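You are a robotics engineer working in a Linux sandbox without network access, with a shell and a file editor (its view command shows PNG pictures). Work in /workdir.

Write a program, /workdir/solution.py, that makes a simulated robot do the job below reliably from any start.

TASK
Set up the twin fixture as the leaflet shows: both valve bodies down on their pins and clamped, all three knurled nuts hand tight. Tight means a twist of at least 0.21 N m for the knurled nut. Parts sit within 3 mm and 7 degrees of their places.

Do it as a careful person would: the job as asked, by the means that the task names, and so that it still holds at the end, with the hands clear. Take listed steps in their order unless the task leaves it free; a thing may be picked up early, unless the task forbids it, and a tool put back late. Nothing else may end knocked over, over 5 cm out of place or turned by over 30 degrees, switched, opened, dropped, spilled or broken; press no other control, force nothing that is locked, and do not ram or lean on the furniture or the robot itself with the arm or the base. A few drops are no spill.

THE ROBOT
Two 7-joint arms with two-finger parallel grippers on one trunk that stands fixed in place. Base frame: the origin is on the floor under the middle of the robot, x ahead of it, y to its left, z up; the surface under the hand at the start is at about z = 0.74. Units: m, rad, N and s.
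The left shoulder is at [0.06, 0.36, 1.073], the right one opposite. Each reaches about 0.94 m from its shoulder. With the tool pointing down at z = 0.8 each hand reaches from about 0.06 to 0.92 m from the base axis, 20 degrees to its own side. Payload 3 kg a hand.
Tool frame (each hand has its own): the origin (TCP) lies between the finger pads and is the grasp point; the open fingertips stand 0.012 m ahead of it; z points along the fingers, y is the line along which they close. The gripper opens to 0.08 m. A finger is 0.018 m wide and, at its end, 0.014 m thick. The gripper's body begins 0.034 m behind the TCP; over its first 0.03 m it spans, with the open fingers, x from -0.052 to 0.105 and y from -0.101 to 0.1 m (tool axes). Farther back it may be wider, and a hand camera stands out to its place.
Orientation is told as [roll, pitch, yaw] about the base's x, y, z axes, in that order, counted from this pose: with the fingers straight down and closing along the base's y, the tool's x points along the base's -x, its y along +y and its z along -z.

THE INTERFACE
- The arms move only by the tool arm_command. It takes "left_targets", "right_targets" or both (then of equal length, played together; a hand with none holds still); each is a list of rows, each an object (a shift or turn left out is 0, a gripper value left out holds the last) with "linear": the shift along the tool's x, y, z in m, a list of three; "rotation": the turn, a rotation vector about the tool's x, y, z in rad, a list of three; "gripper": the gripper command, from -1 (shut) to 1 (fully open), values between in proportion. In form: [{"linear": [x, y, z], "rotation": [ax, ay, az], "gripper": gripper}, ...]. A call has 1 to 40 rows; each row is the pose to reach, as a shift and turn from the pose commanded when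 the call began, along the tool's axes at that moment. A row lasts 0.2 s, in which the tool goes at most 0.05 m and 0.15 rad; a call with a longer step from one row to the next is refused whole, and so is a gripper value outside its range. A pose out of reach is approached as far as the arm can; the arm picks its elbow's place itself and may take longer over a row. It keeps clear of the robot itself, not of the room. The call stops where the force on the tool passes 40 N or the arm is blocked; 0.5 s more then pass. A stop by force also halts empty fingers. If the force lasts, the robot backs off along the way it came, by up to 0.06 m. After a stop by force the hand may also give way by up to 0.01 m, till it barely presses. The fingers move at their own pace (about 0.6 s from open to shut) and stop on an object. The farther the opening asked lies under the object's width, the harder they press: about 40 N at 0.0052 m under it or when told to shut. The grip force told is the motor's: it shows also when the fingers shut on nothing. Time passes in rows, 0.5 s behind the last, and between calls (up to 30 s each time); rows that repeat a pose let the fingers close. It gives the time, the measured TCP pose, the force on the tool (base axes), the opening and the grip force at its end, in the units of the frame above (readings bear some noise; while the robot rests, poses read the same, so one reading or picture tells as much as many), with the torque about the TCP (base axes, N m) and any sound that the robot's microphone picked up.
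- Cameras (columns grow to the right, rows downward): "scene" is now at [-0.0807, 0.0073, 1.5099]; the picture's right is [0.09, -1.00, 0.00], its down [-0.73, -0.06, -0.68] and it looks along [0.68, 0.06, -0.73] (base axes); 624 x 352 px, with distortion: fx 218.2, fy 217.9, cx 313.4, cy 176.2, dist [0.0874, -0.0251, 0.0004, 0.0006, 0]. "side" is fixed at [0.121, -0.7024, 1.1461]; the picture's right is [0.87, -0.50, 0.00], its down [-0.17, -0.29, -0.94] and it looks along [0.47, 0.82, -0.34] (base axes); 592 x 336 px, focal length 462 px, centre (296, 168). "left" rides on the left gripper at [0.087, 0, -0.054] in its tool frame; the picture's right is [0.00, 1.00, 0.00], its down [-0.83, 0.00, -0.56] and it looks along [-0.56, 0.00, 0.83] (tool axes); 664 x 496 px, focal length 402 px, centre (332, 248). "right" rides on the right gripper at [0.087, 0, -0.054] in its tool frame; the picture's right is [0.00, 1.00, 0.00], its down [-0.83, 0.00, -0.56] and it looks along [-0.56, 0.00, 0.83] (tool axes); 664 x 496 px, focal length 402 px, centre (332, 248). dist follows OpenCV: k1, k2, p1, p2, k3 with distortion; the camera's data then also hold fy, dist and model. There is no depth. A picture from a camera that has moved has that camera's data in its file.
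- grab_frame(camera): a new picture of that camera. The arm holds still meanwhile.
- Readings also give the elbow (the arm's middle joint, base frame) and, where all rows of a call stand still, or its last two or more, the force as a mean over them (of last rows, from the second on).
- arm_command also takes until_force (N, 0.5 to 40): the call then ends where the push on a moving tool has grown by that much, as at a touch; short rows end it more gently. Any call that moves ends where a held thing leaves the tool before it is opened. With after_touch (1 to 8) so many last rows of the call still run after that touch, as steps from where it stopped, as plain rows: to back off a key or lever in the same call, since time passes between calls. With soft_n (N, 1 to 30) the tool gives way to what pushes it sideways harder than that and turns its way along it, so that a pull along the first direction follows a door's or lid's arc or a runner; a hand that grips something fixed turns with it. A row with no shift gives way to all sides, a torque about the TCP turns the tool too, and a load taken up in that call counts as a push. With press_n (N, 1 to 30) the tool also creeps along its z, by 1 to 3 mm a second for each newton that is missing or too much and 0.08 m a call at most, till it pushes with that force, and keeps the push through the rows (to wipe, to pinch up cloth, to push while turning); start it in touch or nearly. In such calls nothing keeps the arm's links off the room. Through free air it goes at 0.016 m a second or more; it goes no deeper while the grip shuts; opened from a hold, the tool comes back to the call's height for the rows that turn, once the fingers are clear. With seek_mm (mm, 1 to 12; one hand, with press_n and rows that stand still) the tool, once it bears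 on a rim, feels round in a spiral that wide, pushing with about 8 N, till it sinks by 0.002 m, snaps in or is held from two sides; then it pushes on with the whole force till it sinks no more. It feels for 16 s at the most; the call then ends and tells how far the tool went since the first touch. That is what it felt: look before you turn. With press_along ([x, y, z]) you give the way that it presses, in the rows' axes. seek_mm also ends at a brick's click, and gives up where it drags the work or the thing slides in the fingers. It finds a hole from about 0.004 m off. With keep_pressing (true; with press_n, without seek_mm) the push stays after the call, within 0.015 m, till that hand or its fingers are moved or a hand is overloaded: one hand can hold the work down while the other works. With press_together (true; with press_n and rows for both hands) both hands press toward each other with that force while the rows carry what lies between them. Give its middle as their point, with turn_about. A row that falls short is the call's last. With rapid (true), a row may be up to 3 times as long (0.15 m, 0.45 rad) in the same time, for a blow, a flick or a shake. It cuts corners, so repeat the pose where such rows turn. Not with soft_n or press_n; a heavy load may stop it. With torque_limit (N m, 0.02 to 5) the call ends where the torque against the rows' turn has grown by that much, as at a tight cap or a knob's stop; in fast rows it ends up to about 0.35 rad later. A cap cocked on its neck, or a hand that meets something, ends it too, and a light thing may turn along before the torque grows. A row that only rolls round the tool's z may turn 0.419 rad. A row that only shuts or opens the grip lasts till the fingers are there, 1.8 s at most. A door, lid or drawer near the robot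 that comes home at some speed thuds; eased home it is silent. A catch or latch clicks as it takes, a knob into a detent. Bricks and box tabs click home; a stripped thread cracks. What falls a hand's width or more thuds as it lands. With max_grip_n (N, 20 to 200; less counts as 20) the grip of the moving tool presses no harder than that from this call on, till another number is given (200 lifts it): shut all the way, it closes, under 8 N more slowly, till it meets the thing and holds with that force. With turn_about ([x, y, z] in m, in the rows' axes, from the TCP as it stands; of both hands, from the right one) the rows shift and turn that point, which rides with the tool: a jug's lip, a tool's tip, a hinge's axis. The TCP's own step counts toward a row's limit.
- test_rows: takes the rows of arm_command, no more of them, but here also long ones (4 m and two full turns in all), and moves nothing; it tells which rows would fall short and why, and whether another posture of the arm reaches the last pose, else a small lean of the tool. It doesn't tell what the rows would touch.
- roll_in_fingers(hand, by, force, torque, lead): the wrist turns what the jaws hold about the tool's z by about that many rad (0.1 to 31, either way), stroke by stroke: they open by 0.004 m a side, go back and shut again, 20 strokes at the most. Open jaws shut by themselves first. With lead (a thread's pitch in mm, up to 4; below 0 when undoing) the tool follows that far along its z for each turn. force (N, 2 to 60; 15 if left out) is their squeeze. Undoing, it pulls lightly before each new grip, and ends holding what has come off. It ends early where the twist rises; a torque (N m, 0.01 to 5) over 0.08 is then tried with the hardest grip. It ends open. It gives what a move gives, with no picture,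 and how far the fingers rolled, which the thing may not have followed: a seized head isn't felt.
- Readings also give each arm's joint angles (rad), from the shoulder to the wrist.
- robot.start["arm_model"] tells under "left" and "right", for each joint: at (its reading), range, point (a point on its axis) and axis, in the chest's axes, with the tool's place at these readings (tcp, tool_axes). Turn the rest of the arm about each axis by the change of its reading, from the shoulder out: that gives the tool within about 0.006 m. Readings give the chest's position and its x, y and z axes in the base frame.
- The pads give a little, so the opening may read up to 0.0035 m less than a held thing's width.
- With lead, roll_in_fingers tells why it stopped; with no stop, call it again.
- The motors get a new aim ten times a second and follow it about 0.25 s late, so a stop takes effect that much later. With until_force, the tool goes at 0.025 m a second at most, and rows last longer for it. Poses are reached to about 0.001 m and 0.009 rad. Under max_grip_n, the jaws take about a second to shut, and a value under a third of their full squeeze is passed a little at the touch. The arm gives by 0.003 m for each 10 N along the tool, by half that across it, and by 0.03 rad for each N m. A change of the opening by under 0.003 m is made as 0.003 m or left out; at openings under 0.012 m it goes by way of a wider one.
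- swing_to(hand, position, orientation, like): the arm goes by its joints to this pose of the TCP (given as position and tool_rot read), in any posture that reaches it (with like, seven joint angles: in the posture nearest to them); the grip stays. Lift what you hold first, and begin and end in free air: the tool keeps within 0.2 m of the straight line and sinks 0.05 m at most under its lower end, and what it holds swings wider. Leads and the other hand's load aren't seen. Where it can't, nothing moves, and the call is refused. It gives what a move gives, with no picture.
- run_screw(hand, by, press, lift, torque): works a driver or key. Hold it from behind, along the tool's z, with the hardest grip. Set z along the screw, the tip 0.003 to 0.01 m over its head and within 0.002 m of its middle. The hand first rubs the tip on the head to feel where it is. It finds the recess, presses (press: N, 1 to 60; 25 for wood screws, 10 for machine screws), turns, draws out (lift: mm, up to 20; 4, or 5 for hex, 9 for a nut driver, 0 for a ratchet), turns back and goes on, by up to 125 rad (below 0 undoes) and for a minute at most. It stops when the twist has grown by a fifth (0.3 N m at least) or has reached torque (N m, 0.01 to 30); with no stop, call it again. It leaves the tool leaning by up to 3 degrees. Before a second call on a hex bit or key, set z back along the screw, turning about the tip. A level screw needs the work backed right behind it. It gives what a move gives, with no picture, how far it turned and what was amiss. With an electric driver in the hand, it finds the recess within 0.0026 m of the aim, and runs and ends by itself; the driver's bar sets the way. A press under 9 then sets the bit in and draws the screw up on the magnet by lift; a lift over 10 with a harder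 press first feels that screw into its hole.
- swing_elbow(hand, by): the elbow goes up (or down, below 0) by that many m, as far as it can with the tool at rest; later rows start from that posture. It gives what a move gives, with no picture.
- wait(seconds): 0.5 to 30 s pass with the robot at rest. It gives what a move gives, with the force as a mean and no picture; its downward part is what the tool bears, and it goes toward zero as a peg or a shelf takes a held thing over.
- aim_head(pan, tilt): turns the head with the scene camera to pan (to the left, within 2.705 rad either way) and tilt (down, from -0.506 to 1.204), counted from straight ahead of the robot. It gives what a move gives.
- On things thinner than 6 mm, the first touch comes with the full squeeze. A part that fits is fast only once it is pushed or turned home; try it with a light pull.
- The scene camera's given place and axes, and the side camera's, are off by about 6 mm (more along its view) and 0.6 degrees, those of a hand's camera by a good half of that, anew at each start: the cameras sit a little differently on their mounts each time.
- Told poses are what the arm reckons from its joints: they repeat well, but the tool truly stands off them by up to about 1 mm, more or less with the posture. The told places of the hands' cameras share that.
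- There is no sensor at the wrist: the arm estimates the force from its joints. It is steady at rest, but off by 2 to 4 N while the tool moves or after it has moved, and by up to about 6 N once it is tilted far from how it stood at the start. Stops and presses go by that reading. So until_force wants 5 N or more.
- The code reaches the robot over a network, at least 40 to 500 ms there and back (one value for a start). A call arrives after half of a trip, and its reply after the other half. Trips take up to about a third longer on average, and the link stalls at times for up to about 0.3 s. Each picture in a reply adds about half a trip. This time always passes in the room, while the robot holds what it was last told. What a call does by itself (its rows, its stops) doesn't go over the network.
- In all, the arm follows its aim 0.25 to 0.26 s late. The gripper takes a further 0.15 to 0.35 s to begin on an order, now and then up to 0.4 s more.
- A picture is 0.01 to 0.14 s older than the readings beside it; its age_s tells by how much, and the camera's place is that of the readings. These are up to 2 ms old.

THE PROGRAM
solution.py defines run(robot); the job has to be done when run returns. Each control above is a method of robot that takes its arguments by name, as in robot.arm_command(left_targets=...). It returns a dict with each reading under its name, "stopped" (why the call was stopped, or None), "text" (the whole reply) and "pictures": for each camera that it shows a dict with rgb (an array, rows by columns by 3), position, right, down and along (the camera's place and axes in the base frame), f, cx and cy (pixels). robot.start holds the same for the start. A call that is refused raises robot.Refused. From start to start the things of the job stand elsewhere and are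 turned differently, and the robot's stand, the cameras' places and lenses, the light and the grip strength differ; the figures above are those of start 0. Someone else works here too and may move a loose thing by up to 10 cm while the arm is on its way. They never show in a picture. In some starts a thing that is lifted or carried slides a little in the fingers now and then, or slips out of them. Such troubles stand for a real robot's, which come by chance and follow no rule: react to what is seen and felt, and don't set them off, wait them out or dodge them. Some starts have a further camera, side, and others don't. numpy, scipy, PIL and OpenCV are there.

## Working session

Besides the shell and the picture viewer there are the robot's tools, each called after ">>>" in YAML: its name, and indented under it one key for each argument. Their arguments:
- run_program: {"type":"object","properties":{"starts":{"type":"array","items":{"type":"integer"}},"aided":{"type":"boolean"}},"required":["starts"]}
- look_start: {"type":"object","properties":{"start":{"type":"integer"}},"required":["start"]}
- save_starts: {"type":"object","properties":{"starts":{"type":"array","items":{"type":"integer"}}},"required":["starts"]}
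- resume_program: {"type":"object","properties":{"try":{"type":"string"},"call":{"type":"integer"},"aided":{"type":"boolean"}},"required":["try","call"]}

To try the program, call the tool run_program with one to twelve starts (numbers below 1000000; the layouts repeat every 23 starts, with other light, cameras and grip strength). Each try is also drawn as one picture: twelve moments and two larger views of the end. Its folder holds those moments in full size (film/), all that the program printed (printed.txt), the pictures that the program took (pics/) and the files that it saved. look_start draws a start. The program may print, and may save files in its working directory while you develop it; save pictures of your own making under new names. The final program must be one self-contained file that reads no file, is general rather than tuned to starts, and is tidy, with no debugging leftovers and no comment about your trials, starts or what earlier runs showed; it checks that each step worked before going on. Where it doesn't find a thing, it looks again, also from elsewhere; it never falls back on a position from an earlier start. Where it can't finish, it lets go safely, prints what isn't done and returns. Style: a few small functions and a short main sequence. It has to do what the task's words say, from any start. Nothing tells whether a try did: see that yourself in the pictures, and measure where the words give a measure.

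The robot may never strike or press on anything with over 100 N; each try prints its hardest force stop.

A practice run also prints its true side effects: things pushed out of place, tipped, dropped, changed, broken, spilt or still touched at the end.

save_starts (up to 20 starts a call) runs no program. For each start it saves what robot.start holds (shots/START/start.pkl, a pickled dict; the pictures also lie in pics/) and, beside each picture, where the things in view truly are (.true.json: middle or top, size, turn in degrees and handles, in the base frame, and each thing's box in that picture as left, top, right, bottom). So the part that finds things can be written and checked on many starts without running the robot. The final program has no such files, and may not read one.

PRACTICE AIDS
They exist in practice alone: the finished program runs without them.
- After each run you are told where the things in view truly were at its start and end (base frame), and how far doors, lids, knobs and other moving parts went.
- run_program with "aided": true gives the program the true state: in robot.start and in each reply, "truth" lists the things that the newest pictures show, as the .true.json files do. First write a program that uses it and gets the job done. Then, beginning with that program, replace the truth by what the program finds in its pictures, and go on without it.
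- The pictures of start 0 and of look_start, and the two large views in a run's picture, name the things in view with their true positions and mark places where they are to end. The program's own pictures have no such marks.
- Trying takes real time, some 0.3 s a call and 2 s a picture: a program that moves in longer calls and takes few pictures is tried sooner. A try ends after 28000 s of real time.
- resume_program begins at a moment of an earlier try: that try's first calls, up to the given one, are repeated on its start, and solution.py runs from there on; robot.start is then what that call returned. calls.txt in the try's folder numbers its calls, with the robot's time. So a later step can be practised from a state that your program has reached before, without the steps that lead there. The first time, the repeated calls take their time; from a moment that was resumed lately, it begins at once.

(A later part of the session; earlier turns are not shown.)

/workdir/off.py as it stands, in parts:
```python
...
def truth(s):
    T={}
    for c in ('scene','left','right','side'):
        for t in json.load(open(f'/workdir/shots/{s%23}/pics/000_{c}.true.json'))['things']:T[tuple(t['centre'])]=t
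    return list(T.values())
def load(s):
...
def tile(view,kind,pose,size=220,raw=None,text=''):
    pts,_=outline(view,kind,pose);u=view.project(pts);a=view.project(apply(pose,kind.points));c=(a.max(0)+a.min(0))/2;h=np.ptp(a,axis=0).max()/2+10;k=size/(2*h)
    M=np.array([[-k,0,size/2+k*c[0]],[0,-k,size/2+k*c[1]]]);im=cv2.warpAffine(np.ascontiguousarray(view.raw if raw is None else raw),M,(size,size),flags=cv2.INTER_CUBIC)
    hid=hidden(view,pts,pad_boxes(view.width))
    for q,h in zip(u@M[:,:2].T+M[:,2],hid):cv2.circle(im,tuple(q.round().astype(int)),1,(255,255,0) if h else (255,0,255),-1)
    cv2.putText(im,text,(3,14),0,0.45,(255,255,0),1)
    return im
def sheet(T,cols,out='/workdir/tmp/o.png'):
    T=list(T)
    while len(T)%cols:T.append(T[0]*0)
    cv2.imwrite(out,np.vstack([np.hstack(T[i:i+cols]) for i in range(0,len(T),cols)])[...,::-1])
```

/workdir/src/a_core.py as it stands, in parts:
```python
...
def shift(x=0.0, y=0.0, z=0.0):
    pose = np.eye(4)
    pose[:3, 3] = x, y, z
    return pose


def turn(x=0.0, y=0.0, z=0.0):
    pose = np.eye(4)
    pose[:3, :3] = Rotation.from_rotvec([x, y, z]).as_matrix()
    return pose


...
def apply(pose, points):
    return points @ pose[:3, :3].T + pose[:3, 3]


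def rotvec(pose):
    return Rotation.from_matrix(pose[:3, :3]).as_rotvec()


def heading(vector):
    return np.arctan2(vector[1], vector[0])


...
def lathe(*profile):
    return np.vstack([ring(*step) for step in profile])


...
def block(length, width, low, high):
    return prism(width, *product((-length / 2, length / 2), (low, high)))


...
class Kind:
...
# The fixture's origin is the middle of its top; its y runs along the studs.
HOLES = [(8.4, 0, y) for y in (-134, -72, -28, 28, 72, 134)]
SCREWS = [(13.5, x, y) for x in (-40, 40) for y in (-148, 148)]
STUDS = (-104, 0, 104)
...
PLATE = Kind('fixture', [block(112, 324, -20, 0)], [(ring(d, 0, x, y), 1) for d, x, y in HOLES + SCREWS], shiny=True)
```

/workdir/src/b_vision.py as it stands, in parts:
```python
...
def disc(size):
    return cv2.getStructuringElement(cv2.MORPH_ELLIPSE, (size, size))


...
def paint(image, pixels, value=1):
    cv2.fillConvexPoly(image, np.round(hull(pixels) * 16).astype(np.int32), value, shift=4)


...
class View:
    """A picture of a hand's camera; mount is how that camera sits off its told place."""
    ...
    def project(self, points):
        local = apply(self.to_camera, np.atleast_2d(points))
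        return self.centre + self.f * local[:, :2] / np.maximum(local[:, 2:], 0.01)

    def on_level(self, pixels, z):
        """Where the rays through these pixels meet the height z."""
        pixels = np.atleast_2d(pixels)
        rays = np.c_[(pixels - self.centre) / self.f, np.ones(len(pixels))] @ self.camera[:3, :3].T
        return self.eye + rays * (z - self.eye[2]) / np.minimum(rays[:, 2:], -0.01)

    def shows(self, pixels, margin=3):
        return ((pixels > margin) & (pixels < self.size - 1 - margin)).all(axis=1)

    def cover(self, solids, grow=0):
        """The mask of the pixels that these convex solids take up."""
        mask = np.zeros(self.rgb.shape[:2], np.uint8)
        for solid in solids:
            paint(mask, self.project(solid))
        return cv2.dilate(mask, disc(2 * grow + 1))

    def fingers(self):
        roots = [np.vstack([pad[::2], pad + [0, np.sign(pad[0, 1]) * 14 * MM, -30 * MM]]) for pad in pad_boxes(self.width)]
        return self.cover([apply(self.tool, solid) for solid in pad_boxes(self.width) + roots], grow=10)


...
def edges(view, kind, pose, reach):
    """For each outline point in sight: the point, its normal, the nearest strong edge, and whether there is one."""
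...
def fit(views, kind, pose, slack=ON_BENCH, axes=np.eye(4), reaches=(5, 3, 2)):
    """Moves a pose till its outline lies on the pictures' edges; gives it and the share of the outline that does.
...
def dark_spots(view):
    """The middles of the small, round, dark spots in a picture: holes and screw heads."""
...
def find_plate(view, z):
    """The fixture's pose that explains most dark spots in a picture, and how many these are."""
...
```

```bash
cd /workdir; sed -i 's/SCREWS = \[(13.5/SCREWS = [(12.8/; s/HOLES = \[(8.4/HOLES = [(8.3/' src/a_core.py; rm -f tmp/cal*.pkl; cat > t5.py <<'E'
from off import *
for s in (2,3,4,6,12,14,16,17):
    t=time.time();V,cal=load(s)
    for n,(m,p) in cal.items():
        R=[]
        for v in V:
            if v.arm==n and find_plate(v,.76)[1]>=5:
                q,sc=fit([v],PLATE,p,(.01,.01,0,0,0,.03));R.append(f'{v.tag[0]}({(q-p)[0,3]*1e3:.1f},{(q-p)[1,3]*1e3:.1f};{sc:.1f})')
        print(s,n,m*1e3,p[:3,3]*1e3,round(heading(p[:3,0])*1e3,1),' '.join(R))
print(time.time()-t)
E
python3 t5.py
```

```text
2 left [ 2.41  0.46 -4.62 -0.43  3.54  0.25] [589.48 -50.7  760.02] 0.7 s(0.1,-0.0;0.9) s(-0.2,0.2;0.9) c(0.2,0.0;0.8) c(-0.0,-0.0;1.0) c(0.0,-0.1;1.0) c(-0.1,0.0;0.9)
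2 right [ 0.73  1.    7.24  0.11 -5.41 -0.03] [589.07 -50.18 759.35] -1.4 s(0.4,0.4;1.0) s(-0.0,0.3;1.0) s(-0.0,0.3;1.0) c(0.3,-0.4;0.7) c(-0.1,0.0;1.0) c(0.1,-0.0;1.0) c(0.1,-0.0;0.9)
3 left [ 1.4  -1.71  7.75  3.33 -7.29  4.51] [589.19 199.03 758.56] -1.2 s(0.1,0.3;1.0) s(0.0,-0.2;1.0) s(-0.8,0.1;1.0) c(-0.0,-0.9;0.8) c(0.1,-0.0;0.9) c(-0.0,0.2;0.9) c(-0.1,-0.1;0.9)
3 right [ 0.51 -0.53  0.67 -1.82  1.38 -2.65] [590.23 199.84 760.47] 3.0 s(-0.4,0.2;1.0) c(0.3,0.4;0.8) c(-0.0,-0.0;1.0) c(0.3,-0.1;1.0) c(0.1,-0.0;0.9)
4 left [ 1.05  0.47 -0.8  -0.4  -7.7  -0.59] [639.77  50.02 760.19] -0.1 s(0.2,-0.0;1.0) s(0.0,0.1;1.0) c(0.1,0.1;0.9) c(0.0,-0.1;1.0) c(0.0,0.1;1.0) c(-0.1,-0.0;0.9)
4 right [-5.69 -1.91 -1.82 -1.55 -0.99 -6.98] [639.31  50.46 760.29] -2.6 s(0.1,0.4;0.9) s(-0.2,-0.0;1.0) c(0.1,-0.6;0.9) c(-0.0,0.1;1.0) c(0.1,0.0;1.0) c(-0.0,-0.0;0.9)
6 left [-1.87  1.06 -2.25 -4.82 -3.4  -1.62] [639.98  -0.77 760.21] -0.9 s(0.1,0.2;1.0) s(-0.2,-0.3;0.9) c(0.2,0.2;0.9) c(-0.1,-0.0;1.0) c(0.1,-0.1;1.0) c(0.0,0.1;0.9)
6 right [-4.93 -0.52 -1.99 -4.08  3.02 -1.34] [639.55  -0.01 760.58] 1.5 s(0.0,-0.2;0.9) s(0.3,0.2;1.0) c(0.1,0.3;0.9) c(-0.1,0.1;1.0) c(0.1,-0.2;1.0) c(-0.1,0.0;0.9)
12 left [-1.51 -3.96 -0.35  2.7   0.29 -7.35] [540.59  49.65 760.17] 1.7 s(0.3,0.0;1.0) c(0.0,0.3;1.0) c(-0.0,-0.0;1.0) c(-0.1,-0.2;1.0) c(0.0,0.0;0.9)
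12 right [ 2.12 -1.32  1.07 -5.19 -2.65  2.61] [539.86  49.46 760.35] 3.4 s(-0.2,-0.1;1.0) c(0.1,0.2;0.8) c(0.0,-0.0;1.0) c(0.1,-0.0;1.0) c(0.0,-0.0;0.9)
14 left [ 0.48 -1.14  6.91 -1.62 -0.79 -1.03] [640.37 150.18 759.85] -0.4 s(0.2,0.2;1.0) s(-0.2,0.1;1.0) s(-0.0,-0.3;1.0) c(-0.0,-0.1;1.0) c(0.0,0.1;1.0) c(0.0,-0.0;1.0) c(0.0,-0.0;0.9)
14 right [ 2.61 -2.35 -0.56  1.75  2.39 -0.95] [639.76 149.07 760.16] -1.8 s(-0.1,-0.2;1.0) c(-0.1,-0.1;0.9) c(0.2,-0.1;1.0) c(-0.2,0.1;1.0) c(0.0,0.1;0.9)
16 left [-1.52 -2.74 -3.33 -4.53  0.98 -0.2 ] [739.08 -51.52 759.31] -3.6 s(0.3,-0.2;0.9) s(-0.2,0.5;1.0) c(-0.1,-0.3;0.9) c(0.1,0.1;1.0) c(-0.2,0.1;1.0) c(-0.0,-0.1;0.9)
16 right [-2.13  1.59  0.16 -2.36  5.8  -1.82] [738.96 -49.68 760.91] -1.0 s(0.3,0.6;1.0) s(0.1,-0.3;1.0) s(-0.4,0.0;1.0) c(0.2,-0.2;1.0) c(-0.1,0.1;1.0) c(0.1,0.2;1.0) c(0.0,-0.1;0.9)
17 left [-0.51 -0.14 -1.33 -8.31 -4.29  0.67] [739.23 -49.64 759.75] 1.8 s(0.1,0.3;1.0) s(0.1,-0.1;1.0) c(0.2,0.4;1.0) c(-0.1,-0.1;1.0) c(0.0,-0.3;1.0) c(-0.1,0.0;0.9)
17 right [ 4.01 -0.46  1.86  0.05  6.48 -6.21] [740.97 -50.21 759.77] -0.7 s(-0.2,-0.1;1.0) s(0.1,0.1;1.0) s(-0.0,-0.1;1.0) c(-0.1,-0.1;1.0) c(0.1,0.1;1.0) c(-0.1,-0.1;1.0) c(-0.0,0.1;0.9)
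4.009885787963867
```

```bash
cd /workdir; cat > t6.py <<'E'
from off import *
K={'locating pin':PIN,'heel post':POST,'valve body':BODY,'strap clamp':STRAP,'bridge clamp':BRIDGE,'thick washer':WASHER,'knurled nut':NUT}
S={k:[] for k in K};S['table']=[];refs=[]
def go(v,s):
    fin=v.fingers()>0
    px=v.rgb[::4,::4][~fin[::4,::4]];px=px[(px[:,1]>1.15*px[:,0])&(px[:,1]>0.9*px[:,2])]
    ref=np.median(px,axis=0);refs.append(ref);n=v.rgb/ref
    for t in truth(s):
        if t['tilt']:continue
        k=K[t['name']];T=shift(*t['centre'][:2],t['foot_top_z'][0])@turn(z=np.radians(t['yaw']))
        u=v.project(apply(T,k.points))
        if not v.shows(u).all() or fin[u[:,1].astype(int),u[:,0].astype(int)].any():continue
        T,sc=fit([v],k,T,reaches=(8,5,3,2))
        if sc<0.5:continue
        m=cv2.erode(v.cover([apply(T,x) for x in (k.solids if not k.shiny else [k.marks[0][0]])]),disc(3))>0
        q=n[m];S[t['name']].append(np.r_[np.percentile(q[:,0]/q[:,1],[20,50,80]),np.percentile(q[:,2]/q[:,1],[20,50,80]),np.percentile(q[:,1],[20,50,80]),sc])
        if k is NUT:
            m=(v.cover([apply(T,x) for x in k.solids],12)>0)&~(v.cover([apply(T,x) for x in k.solids],2)>0);q=n[m]
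            S['table'].append(np.r_[np.percentile(q[:,0]/q[:,1],[5,50,90]),np.percentile(q[:,2]/q[:,1],[5,50,90]),np.percentile(q[:,1],[2,50,90]),0])
for s in range(23):
    d=pickle.load(open(f'shots/{s}/start.pkl','rb'))
    for c in('left','right'):go(View(d['pictures'][c],np.zeros(6),.08),s)
for s in (2,3,4,6,12,14,16,17):
    for v in load(s)[0]:go(v,s)
refs=np.array(refs);print(np.percentile(np.c_[refs,refs[:,0]/refs[:,1],refs[:,2]/refs[:,1]],[0,5,50,95,100],axis=0))
for k,a in S.items():print(k,len(a));print(np.percentile(a,[2,50,98],axis=0))
E
python3 t6.py
```

```text
[[ 38.7   68.21  64.72   0.57   0.87]
 [ 61.15  90.82  86.59   0.67   0.89]
 [ 88.23 121.99 114.7    0.72   0.95]
 [100.87 141.08 136.35   0.77   1.01]
 [131.12 171.43 170.58   0.79   1.03]]
locating pin 213
[[1.17 1.31 1.41 0.36 0.45 0.52 0.48 0.62 0.87 0.52]
 [1.27 1.45 1.53 0.4  0.5  0.6  0.59 0.97 1.32 0.85]
 [1.53 1.63 1.73 0.61 0.85 0.95 1.44 1.98 2.38 0.98]]
heel post 91
[[2.4  3.28 3.63 0.83 0.89 0.96 0.17 0.21 0.34 0.83]
 [2.97 4.08 4.67 0.92 0.96 0.99 0.25 0.34 0.5  1.  ]
 [3.63 4.97 5.69 0.99 1.01 1.03 0.51 0.71 1.11 1.  ]]
valve body 67
[[1.12 1.13 1.15 1.01 1.01 1.03 1.44 1.55 1.59 0.82]
 [1.25 1.29 1.31 1.07 1.07 1.08 1.93 1.99 2.03 1.  ]
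 [1.61 1.66 1.69 1.13 1.14 1.14 3.13 3.27 3.3  1.  ]]
strap clamp 77
[[0.33 0.57 0.62 1.37 1.42 1.91 0.34 0.7  0.73 0.59]
 [0.57 0.64 0.68 1.93 1.99 2.12 0.67 0.93 0.98 0.93]
 [0.72 0.93 0.97 2.09 2.15 2.27 1.11 1.63 1.78 1.  ]]
bridge clamp 46
[[1.37 1.38 1.4  0.1  0.22 0.28 0.66 1.3  1.4  0.64]
 [1.42 1.47 1.48 0.24 0.3  0.35 0.96 1.74 1.81 0.91]
 [1.74 1.77 1.78 0.4  0.56 0.64 2.2  2.67 2.69 1.  ]]
thick washer 123
[[1.1  1.14 1.18 0.99 1.   1.01 0.96 1.16 1.34 0.51]
 [1.22 1.24 1.26 1.03 1.06 1.08 1.56 1.76 1.8  0.67]
 [1.4  1.43 1.47 1.06 1.1  1.12 1.89 2.19 2.27 0.96]]
knurled nut 110
[[0.9  1.04 1.13 1.04 1.07 1.08 0.2  0.35 0.5  0.54]
 [1.   1.14 1.16 1.08 1.11 1.12 0.36 0.64 0.67 0.82]
 [1.19 1.36 1.4  1.1  1.13 1.15 0.63 1.1  1.16 1.  ]]
table 110
[[0.94 0.98 1.   0.98 0.99 1.   0.41 0.74 0.84 0.  ]
 [0.99 1.01 1.03 0.99 1.   1.02 0.6  0.92 0.99 0.  ]
 [1.19 1.22 1.25 1.01 1.02 1.04 0.97 1.5  1.65 0.  ]]
```

```bash
cd /workdir; cat >> src/b_vision.py <<'E'


# ---------------------------------------------------------------- finding parts

KINDS = (PIN, BODY, POST, STRAP, BRIDGE, WASHER, NUT)
PEG_HEIGHT = 21 * MM


@dataclass(eq=False)
class Part:
    kind: Kind
    pose: np.ndarray
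    score: float = 1.0

    @property
    def middle(self):
        return apply(self.pose, self.kind.middle)

    @property
    def upright(self):
        return self.pose[2, 2] > 0.9

    def solids(self):
        return [apply(self.pose, solid) for solid in self.kind.solids]

    def distance(self, point):
        return np.linalg.norm(self.middle[:2] - point[:2])


def colour_masks(view):
    """Sorts the pixels by their colour against the bench's own."""
    sample = view.rgb[::4, ::4].reshape(-1, 3)
    green = (sample[:, 1] > 1.22 * sample[:, 0]) & (sample[:, 1] > 0.95 * sample[:, 2])
    image = cv2.GaussianBlur(view.rgb, (0, 0), 0.8) / np.median(sample[green] if green.any() else sample, axis=0) + 0.02
    red, light, blue = image[..., 0] / image[..., 1], image[..., 1], image[..., 2] / image[..., 1]
    masks = {'red': (red > 2.0) & (blue > 0.7), 'yellow': (blue < 0.84) & (red > 1.08), 'blue': blue > 1.38,
             'bright': (light > 1.25) & (red > 1.1) & (blue > 0.93)}
    masks['dark'] = ((blue > 1.055) & (light < 1.3) | (light < 0.36)) & ~(masks['red'] | masks['yellow'] | masks['blue'])
    return {name: cv2.morphologyEx(mask.astype(np.uint8), cv2.MORPH_CLOSE, disc(3)) for name, mask in masks.items()}


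def resting(kind, rest, point, yaw):
    """The pose of a part that lies on a level top with its middle over the point."""
    pose = turn(z=yaw) @ rest @ shift(*-kind.middle)
    return shift(point[0], point[1], point[2] - apply(pose, kind.points)[:, 2].min()) @ pose


def face(view, kind, pose):
    """The convex patches in the picture that show a part's own colour."""
    return [view.project(apply(pose, shape)) for shape in ([kind.marks[0][0]] if kind.shiny else kind.solids)]


def blob_guesses(view, kind, blob, corner, z):
    """For each way a part can lie, the pose whose shape is most like the blob."""
    middle = np.argwhere(blob).mean(0)[::-1] + corner
    for rest in kind.rests:
        turns = 1 if kind.symmetry == 0 and abs(rest[2, 2]) > 0.9 else 24
        tried = []
        for yaw in np.arange(turns) * 2 * np.pi / turns:
            level = z + apply(resting(kind, rest, (0, 0, 0), yaw), kind.middle)[2] * (2 if kind.shiny else 1)
            pose, shape = resting(kind, rest, (*view.on_level(middle, level)[0, :2], z), yaw), np.zeros_like(blob)
            for patch in face(view, kind, pose):
                paint(shape, patch - corner)
            if not 0.4 < shape.sum() / blob.sum() < 2.5:
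                break
            tried.append(((shape & blob).sum() / (shape | blob).sum(), pose))
        tried.sort(key=lambda entry: -entry[0])
        if tried and tried[0][0] > 0.5:
            best = tried[0][1]
            yield best
            if turns > 1 and kind.symmetry != 2:
                pivot = shift(*apply(best, kind.middle))
                yield pivot @ turn(z=np.pi) @ inv(pivot) @ best


def guesses(view, masks, open_ground, z):
    """Rough poses from coloured blobs and, for washers and nuts, from their holes."""
    for colour, mask in masks.items():
        for contour in cv2.findContours(mask & open_ground, cv2.RETR_EXTERNAL, cv2.CHAIN_APPROX_SIMPLE)[0]:
            x, y, width, height = cv2.boundingRect(contour)
            if cv2.contourArea(contour) > 60 and max(width, height) < 330:
                corner = np.array([x - width // 2, y - height // 2])
                blob = cv2.fillPoly(np.zeros((2 * height, 2 * width), np.uint8), [contour - corner], 1)
                for kind in KINDS:
                    if kind.colour == colour:
                        yield from ((kind, pose) for pose in blob_guesses(view, kind, blob, corner, z))
    for spot in dark_spots(view):
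        for kind, foot in ((WASHER, z + PEG_HEIGHT), (NUT, z)):
            if view.shows(spot[None])[0] and open_ground[int(spot[1]), int(spot[0])]:
                yield kind, shift(*view.on_level(spot, foot + kind.height - MM)[0, :2], foot)


def coloured(view, masks, kind, pose):
    """The share of a part's face that has the part's colour."""
    shape = np.zeros(view.rgb.shape[:2], np.uint8)
    for patch in face(view, kind, pose):
        paint(shape, patch)
    return (shape & masks[kind.colour]).sum() / max(shape.sum(), 1)


def find_parts(view, open_ground, z):
    """The parts that lie in full view on the bench, whose top is at z."""
    masks, found = colour_masks(view), []
    for kind, pose in guesses(view, masks, open_ground, z):
        if view.shows(view.project(apply(pose, kind.points)), -4).all() and coloured(view, masks, kind, pose) > 0.25:
            pose, share = fit([view], kind, pose, reaches=(6, 4, 2.5, 2))
            score = share * min(1, coloured(view, masks, kind, pose) / 0.7)
            if score > 0.5:
                found.append(Part(kind, pose, score))
    return distinct(found)


def distinct(parts):
    """Of several findings at one place, the best; a part is upright unless it clearly isn't."""
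    kept = []
    for part in sorted(parts, key=lambda p: -p.score - 0.08 * p.upright - (p.kind is BODY)):
        if all(other.distance(part.middle) > (0.028 if other.kind is BODY else 0.014) for other in kept):
            kept.append(part)
    return kept
E
cat > t7.py <<'E'
from off import *
K={'locating pin':PIN,'heel post':POST,'valve body':BODY,'strap clamp':STRAP,'bridge clamp':BRIDGE,'thick washer':WASHER,'knurled nut':NUT}
TT=[]
for s in (2,3,4,6):
    V,cal=load(s)
    for t in truth(s):
        if t['tilt']:
            c=np.array(t['centre']);vs=sorted([v for v in V if v.shows(v.project(c),40)[0] and not v.fingers()[tuple(v.project(c)[0,::-1].astype(int))]],key=lambda v:np.linalg.norm(v.eye-c))
            for v in vs[:4]:
                k=K[t['name']];u=v.project(c)[0];h=0.024*v.f/np.linalg.norm(v.eye-c)*(1.4 if k is POST else 1);kk=150/h
                TT.append(cv2.warpAffine(np.ascontiguousarray(v.raw),np.array([[-kk,0,150+kk*u[0]],[0,-kk,150+kk*u[1]]]),(300,300),flags=cv2.INTER_CUBIC))
sheet(TT,4)
E
python3 t7.py
```

```text
(no output)
```

View /workdir/tmp/o.png

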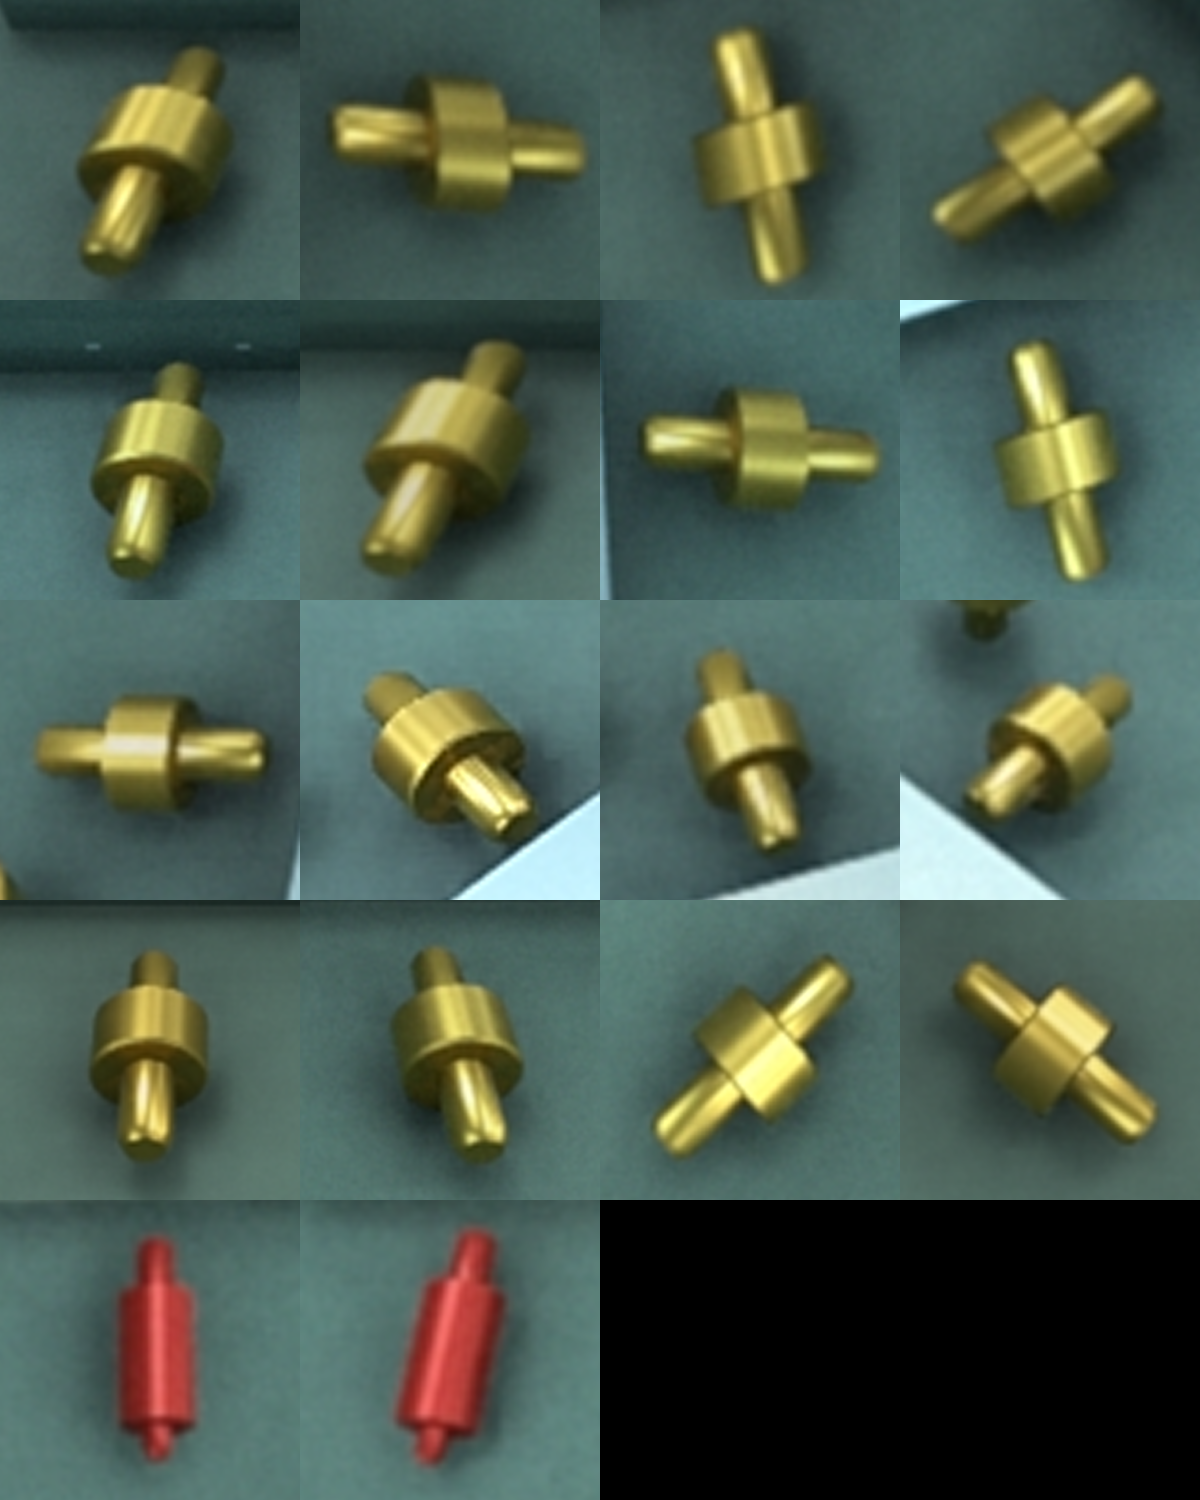

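```bash
cd /workdir; cat > t8.py <<'E'
from off import *
from scipy.optimize import minimize
for s in (2,3,4,6):
    V,cal=load(s)
    for t in truth(s):
        if t['tilt'] and t['name'][0]=='l':
          c=np.array(t['centre'])
          for arm in('left','right'):
            vs=[v for v in V if v.arm==arm and np.linalg.norm(v.eye-c)<0.3 and v.shows(v.project(c),40)[0] and not v.fingers()[tuple(v.project(c)[0,::-1].astype(int))]]
            if len(vs)<2:continue
            mk=lambda q:Kind('p',[lathe((q[0]-q[4],17-q[2]),(q[0],19-q[2]),(q[0],12)),lathe((17,12),(17.9,12.5),(17.9,21.5),(17,22)),lathe((q[1],22),(q[1],15+q[3]),(q[1]-q[5],17+q[3]))])
            q=np.array([8,8,17,17,2,2.]);T=resting(mk(q),ON_END,(*c[:2],.74),0)
            for it in range(4):
                T,sc=fit(vs,mk(q),T,(.01,.01,.001,0,.05,.3))
                R=[]
                for v in vs:
                    P,N,Q,ok=edges(v,mk(q),T,2.5);l=apply(inv(T),P)*1e3;r=((Q-v.project(P))*N).sum(1)*np.linalg.norm(v.eye-c)/v.f*1e3
                    R.append(np.c_[l[:,2],np.hypot(l[:,0],l[:,1]),r][ok])
                R=np.vstack(R)
            print(s,arm,len(vs),round(sc,2),[round(float(np.median(R[(R[:,0]>=a)&(R[:,0]<b),2])),2) for a,b in((-1,.3),(.3,3),(3,11),(13,21),(23,31),(31,33.7),(33.7,35))],rotvec(T@inv(ON_END)))
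E
python3 t8.py 2>&1 | grep -v Warn; cat > t7.py <<'E'
from off import *
K={'locating pin':PIN,'heel post':POST,'valve body':BODY,'strap clamp':STRAP,'bridge clamp':BRIDGE,'thick washer':WASHER,'knurled nut':NUT}
TT=[]
for s in (2,3,4,6,12,14,16,17):
    V,cal=load(s);plate=cal['left'][1];t0=time.time();A=[]
    for v in V[:8]:
        og=v.cover([apply(plate,block(700,1280,-20,-20))+[0.11,0,0]])&~v.cover([apply(plate,PLATE.points)],2)&~v.fingers()
        for p in find_parts(v,og&1,plate[2,3]-.02):p.view=v;A.append(p)
    D=distinct(A);T=truth(s);print(s,len(D),round(time.time()-t0,1))
    for t in T:
        m=[p for p in D if p.distance(np.array(t['centre']))<.01]
        al=[f'{p.score:.2f}' if p.kind is K[t['name']] and p.upright==(not t['tilt']) else f'!{p.kind.name[:3]}{p.score:.2f}' for p in A if p.distance(np.array(t['centre']))<.01]
        if not m or m[0].kind is not K[t['name']] or m[0].upright!=(not t['tilt']) or m[0].score<.7 or m[0].distance(np.array(t['centre']))>.002 or any(a[0]=='!' for a in al):print('  ',t['name'],t['centre'],[round(p.distance(np.array(t['centre']))*1e3,1) for p in m],al)
    for p in D:
        if not any(p.distance(np.array(t['centre']))<.01 for t in T):print('   extra',p.kind.name,p.middle,round(p.score,2),p.upright);TT.append(tile(p.view,p.kind,p.pose,150,text=f'{s} {p.kind.name} {p.score:.2f}'))
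sheet(TT[:64],8)
E
python3 t7.py
```

```text
2 left 3 0.5 [-0.63, -0.7, -1.03, -0.41, -1.26, -1.19, -0.21] [ 0.  0. -0.]
3 left 4 0.5 [-0.44, -0.57, -1.12, -0.17, -0.83, -0.47, -0.13] [ 0.   -0.   -0.02]
6 left 3 0.56 [-0.45, -0.09, -0.78, -0.48, -0.6, -0.6, -0.29] [-0.    0.01 -0.  ]
6 right 4 0.47 [-0.65, -0.23, -0.65, -0.57, -0.9, -1.02, -0.19] [0.   0.   0.02]
2 18 3.3
   locating pin [0.496, 0.006, 0.757] [np.float64(1.0)] ['0.61', '0.66']
   locating pin [0.504, 0.077, 0.749] [np.float64(1.0)] ['!loc0.59', '0.55']
   strap clamp [0.421, -0.557, 0.746] [np.float64(1.1)] ['0.60']
   thick washer [0.666, -0.415, 0.763] [] []
   extra knurled nut [ 0.89 -0.42  0.75] 0.96 True
   extra heel post [0.55 0.44 0.75] 0.64 False
   extra locating pin [ 0.97 -0.24  0.75] 0.57 False
3 14 3.7
   locating pin [0.51, 0.284, 0.749] [] []
   locating pin [0.432, 0.294, 0.757] [np.float64(2.4)] ['0.61', '0.72']
   bridge clamp [0.51, -0.141, 0.748] [np.float64(1.7)] ['0.99', '0.81', '!bri0.85']
   thick washer [0.783, -0.073, 0.763] [] []
   thick washer [0.751, -0.124, 0.763] [] []
   thick washer [0.72, -0.175, 0.763] [] []
   knurled nut [0.438, -0.268, 0.749] [np.float64(2.2)] ['0.62', '0.73']
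   knurled nut [0.735, -0.272, 0.749] [np.float64(2.1)] ['0.93', '0.68', '0.98', '0.87']
   extra knurled nut [ 0.39 -0.11  0.75] 0.97 True
   extra heel post [0.46 0.22 0.75] 0.69 False
4 16 4.6
   thick washer [0.808, -0.2, 0.763] [] []
   thick washer [0.794, -0.258, 0.763] [] []
   thick washer [0.779, -0.316, 0.763] [] []
   extra valve body [ 0.79 -0.23  0.75] 0.53 True
   extra knurled nut [ 0.46 -0.07  0.75] 0.77 True
   extra heel post [0.53 0.48 0.75] 0.69 False
6 17 3.9
   locating pin [0.547, -0.017, 0.749] [np.float64(6.5)] ['!loc0.67']
   thick washer [0.775, -0.29, 0.763] [] []
   thick washer [0.759, -0.347, 0.763] [] []
   thick washer [0.742, -0.405, 0.763] [np.float64(0.2)] ['0.67']
   extra knurled nut [ 0.43 -0.25  0.75] 0.95 True
   extra heel post [0.45 0.46 0.75] 0.68 False
   extra bridge clamp [ 1.08 -0.29  0.75] 0.51 False
12 23 4.3
   locating pin [0.475, 0.169, 0.757] [np.float64(2.2)] ['0.82', '0.55', '!loc0.64']
   strap clamp [0.356, -0.216, 0.746] [np.float64(1.3)] ['0.84', '!str1.00']
   extra knurled nut [ 0.5  -0.34  0.75] 0.8 True
   extra heel post [0.69 0.34 0.75] 0.76 False
   extra heel post [0.67 0.   0.75] 0.72 False
   extra heel post [0.67 0.02 0.75] 0.71 False
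   extra washer [0.8  0.   0.76] 0.56 True
   extra washer [ 0.85 -0.04  0.76] 0.55 True
   extra locating pin [ 0.35 -0.11  0.75] 0.53 False
14 21 3.9
   thick washer [0.674, -0.07, 0.763] [] ['1.00']
   thick washer [0.672, -0.19, 0.763] [np.float64(1.1)] ['0.65']
   extra valve body [ 0.67 -0.09  0.75] 0.52 True
   extra knurled nut [0.47 0.03 0.75] 0.83 True
   extra heel post [0.78 0.54 0.75] 0.89 False
   extra heel post [0.78 0.53 0.75] 0.89 False
   extra heel post [0.91 0.59 0.75] 0.72 False
   extra washer [0.92 0.08 0.76] 0.54 True
16 20 5.8
   locating pin [0.599, 0.04, 0.757] [np.float64(2.1)] ['0.55', '0.63', '0.59', '0.65']
   locating pin [0.638, 0.112, 0.757] [np.float64(1.6)] ['0.62', '0.65', '0.97', '!loc0.94', '0.86']
   locating pin [0.702, 0.231, 0.757] [np.float64(2.5)] ['0.80', '0.76', '0.76', '0.88']
   heel post [0.558, 0.173, 0.764] [np.float64(2.2)] ['0.96', '0.95', '1.00']
   valve body [0.588, -0.024, 0.75] [] []
   strap clamp [0.682, -0.304, 0.746] [np.float64(1.0)] ['1.00', '0.63', '!str0.82']
   bridge clamp [0.582, -0.109, 0.748] [np.float64(2.7)] ['0.85', '0.96', '!bri0.64', '!bri1.00', '0.78']
   thick washer [0.836, -0.278, 0.763] [] []
   thick washer [0.829, -0.337, 0.763] [] []
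   thick washer [0.823, -0.397, 0.763] [np.float64(0.6)] ['0.70']
   extra knurled nut [ 0.66 -0.42  0.75] 1.0 True
   extra heel post [0.85 0.39 0.75] 0.97 False
   extra heel post [0.56 0.16 0.75] 0.8 False
   extra heel post [0.85 0.4  0.75] 0.71 False
   extra heel post [0.57 0.19 0.75] 0.71 False
   extra washer [ 0.82 -0.27  0.76] 0.54 True
   extra locating pin [1.18 0.02 0.75] 0.57 False
17 17 5.2
   locating pin [0.88, 0.368, 0.757] [np.float64(1.9)] ['!loc0.88', '0.92', '0.87']
   locating pin [0.831, 0.021, 0.757] [np.float64(7.5)] ['!loc0.96', '0.76', '0.79', '0.86']
   valve body [0.597, 0.302, 0.75] [] []
   thick washer [0.822, -0.329, 0.763] [] []
   thick washer [0.788, -0.378, 0.763] [] []
   thick washer [0.754, -0.428, 0.763] [] []
   knurled nut [0.628, -0.347, 0.749] [np.float64(0.9)] ['0.85', '!knu0.71', '0.81']
   extra heel post [ 0.62 -0.04  0.75] 1.0 False
   extra knurled nut [ 0.83 -0.1   0.75] 0.89 True
   extra heel post [ 0.62 -0.07  0.75] 0.72 False
   extra heel post [0.61 0.09 0.75] 0.66 False
   extra washer [ 0.81 -0.32  0.76] 0.55 True
```

```bash
cd /workdir; cat > t9.py <<'E'
from off import *
TT=[]
for s in (2,3,4,6,12,14,16,17):
    V,cal=load(s);W=np.array([t['centre'] for t in truth(s) if 'washer' in t['name']]);c=W.mean(0)
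    vs=[v for v in V[:8] if v.shows(v.project(W),15).all()]
    for v in (vs+vs)[:4]:
        u=v.project(c)[0];kk=1.5
        TT.append(cv2.warpAffine(np.ascontiguousarray(v.raw),np.array([[-kk,0,160+kk*u[0]],[0,-kk,80+kk*u[1]]]),(320,160),flags=cv2.INTER_CUBIC))
sheet(TT,4)
E
python3 t9.py
```

```text
(no output)
```

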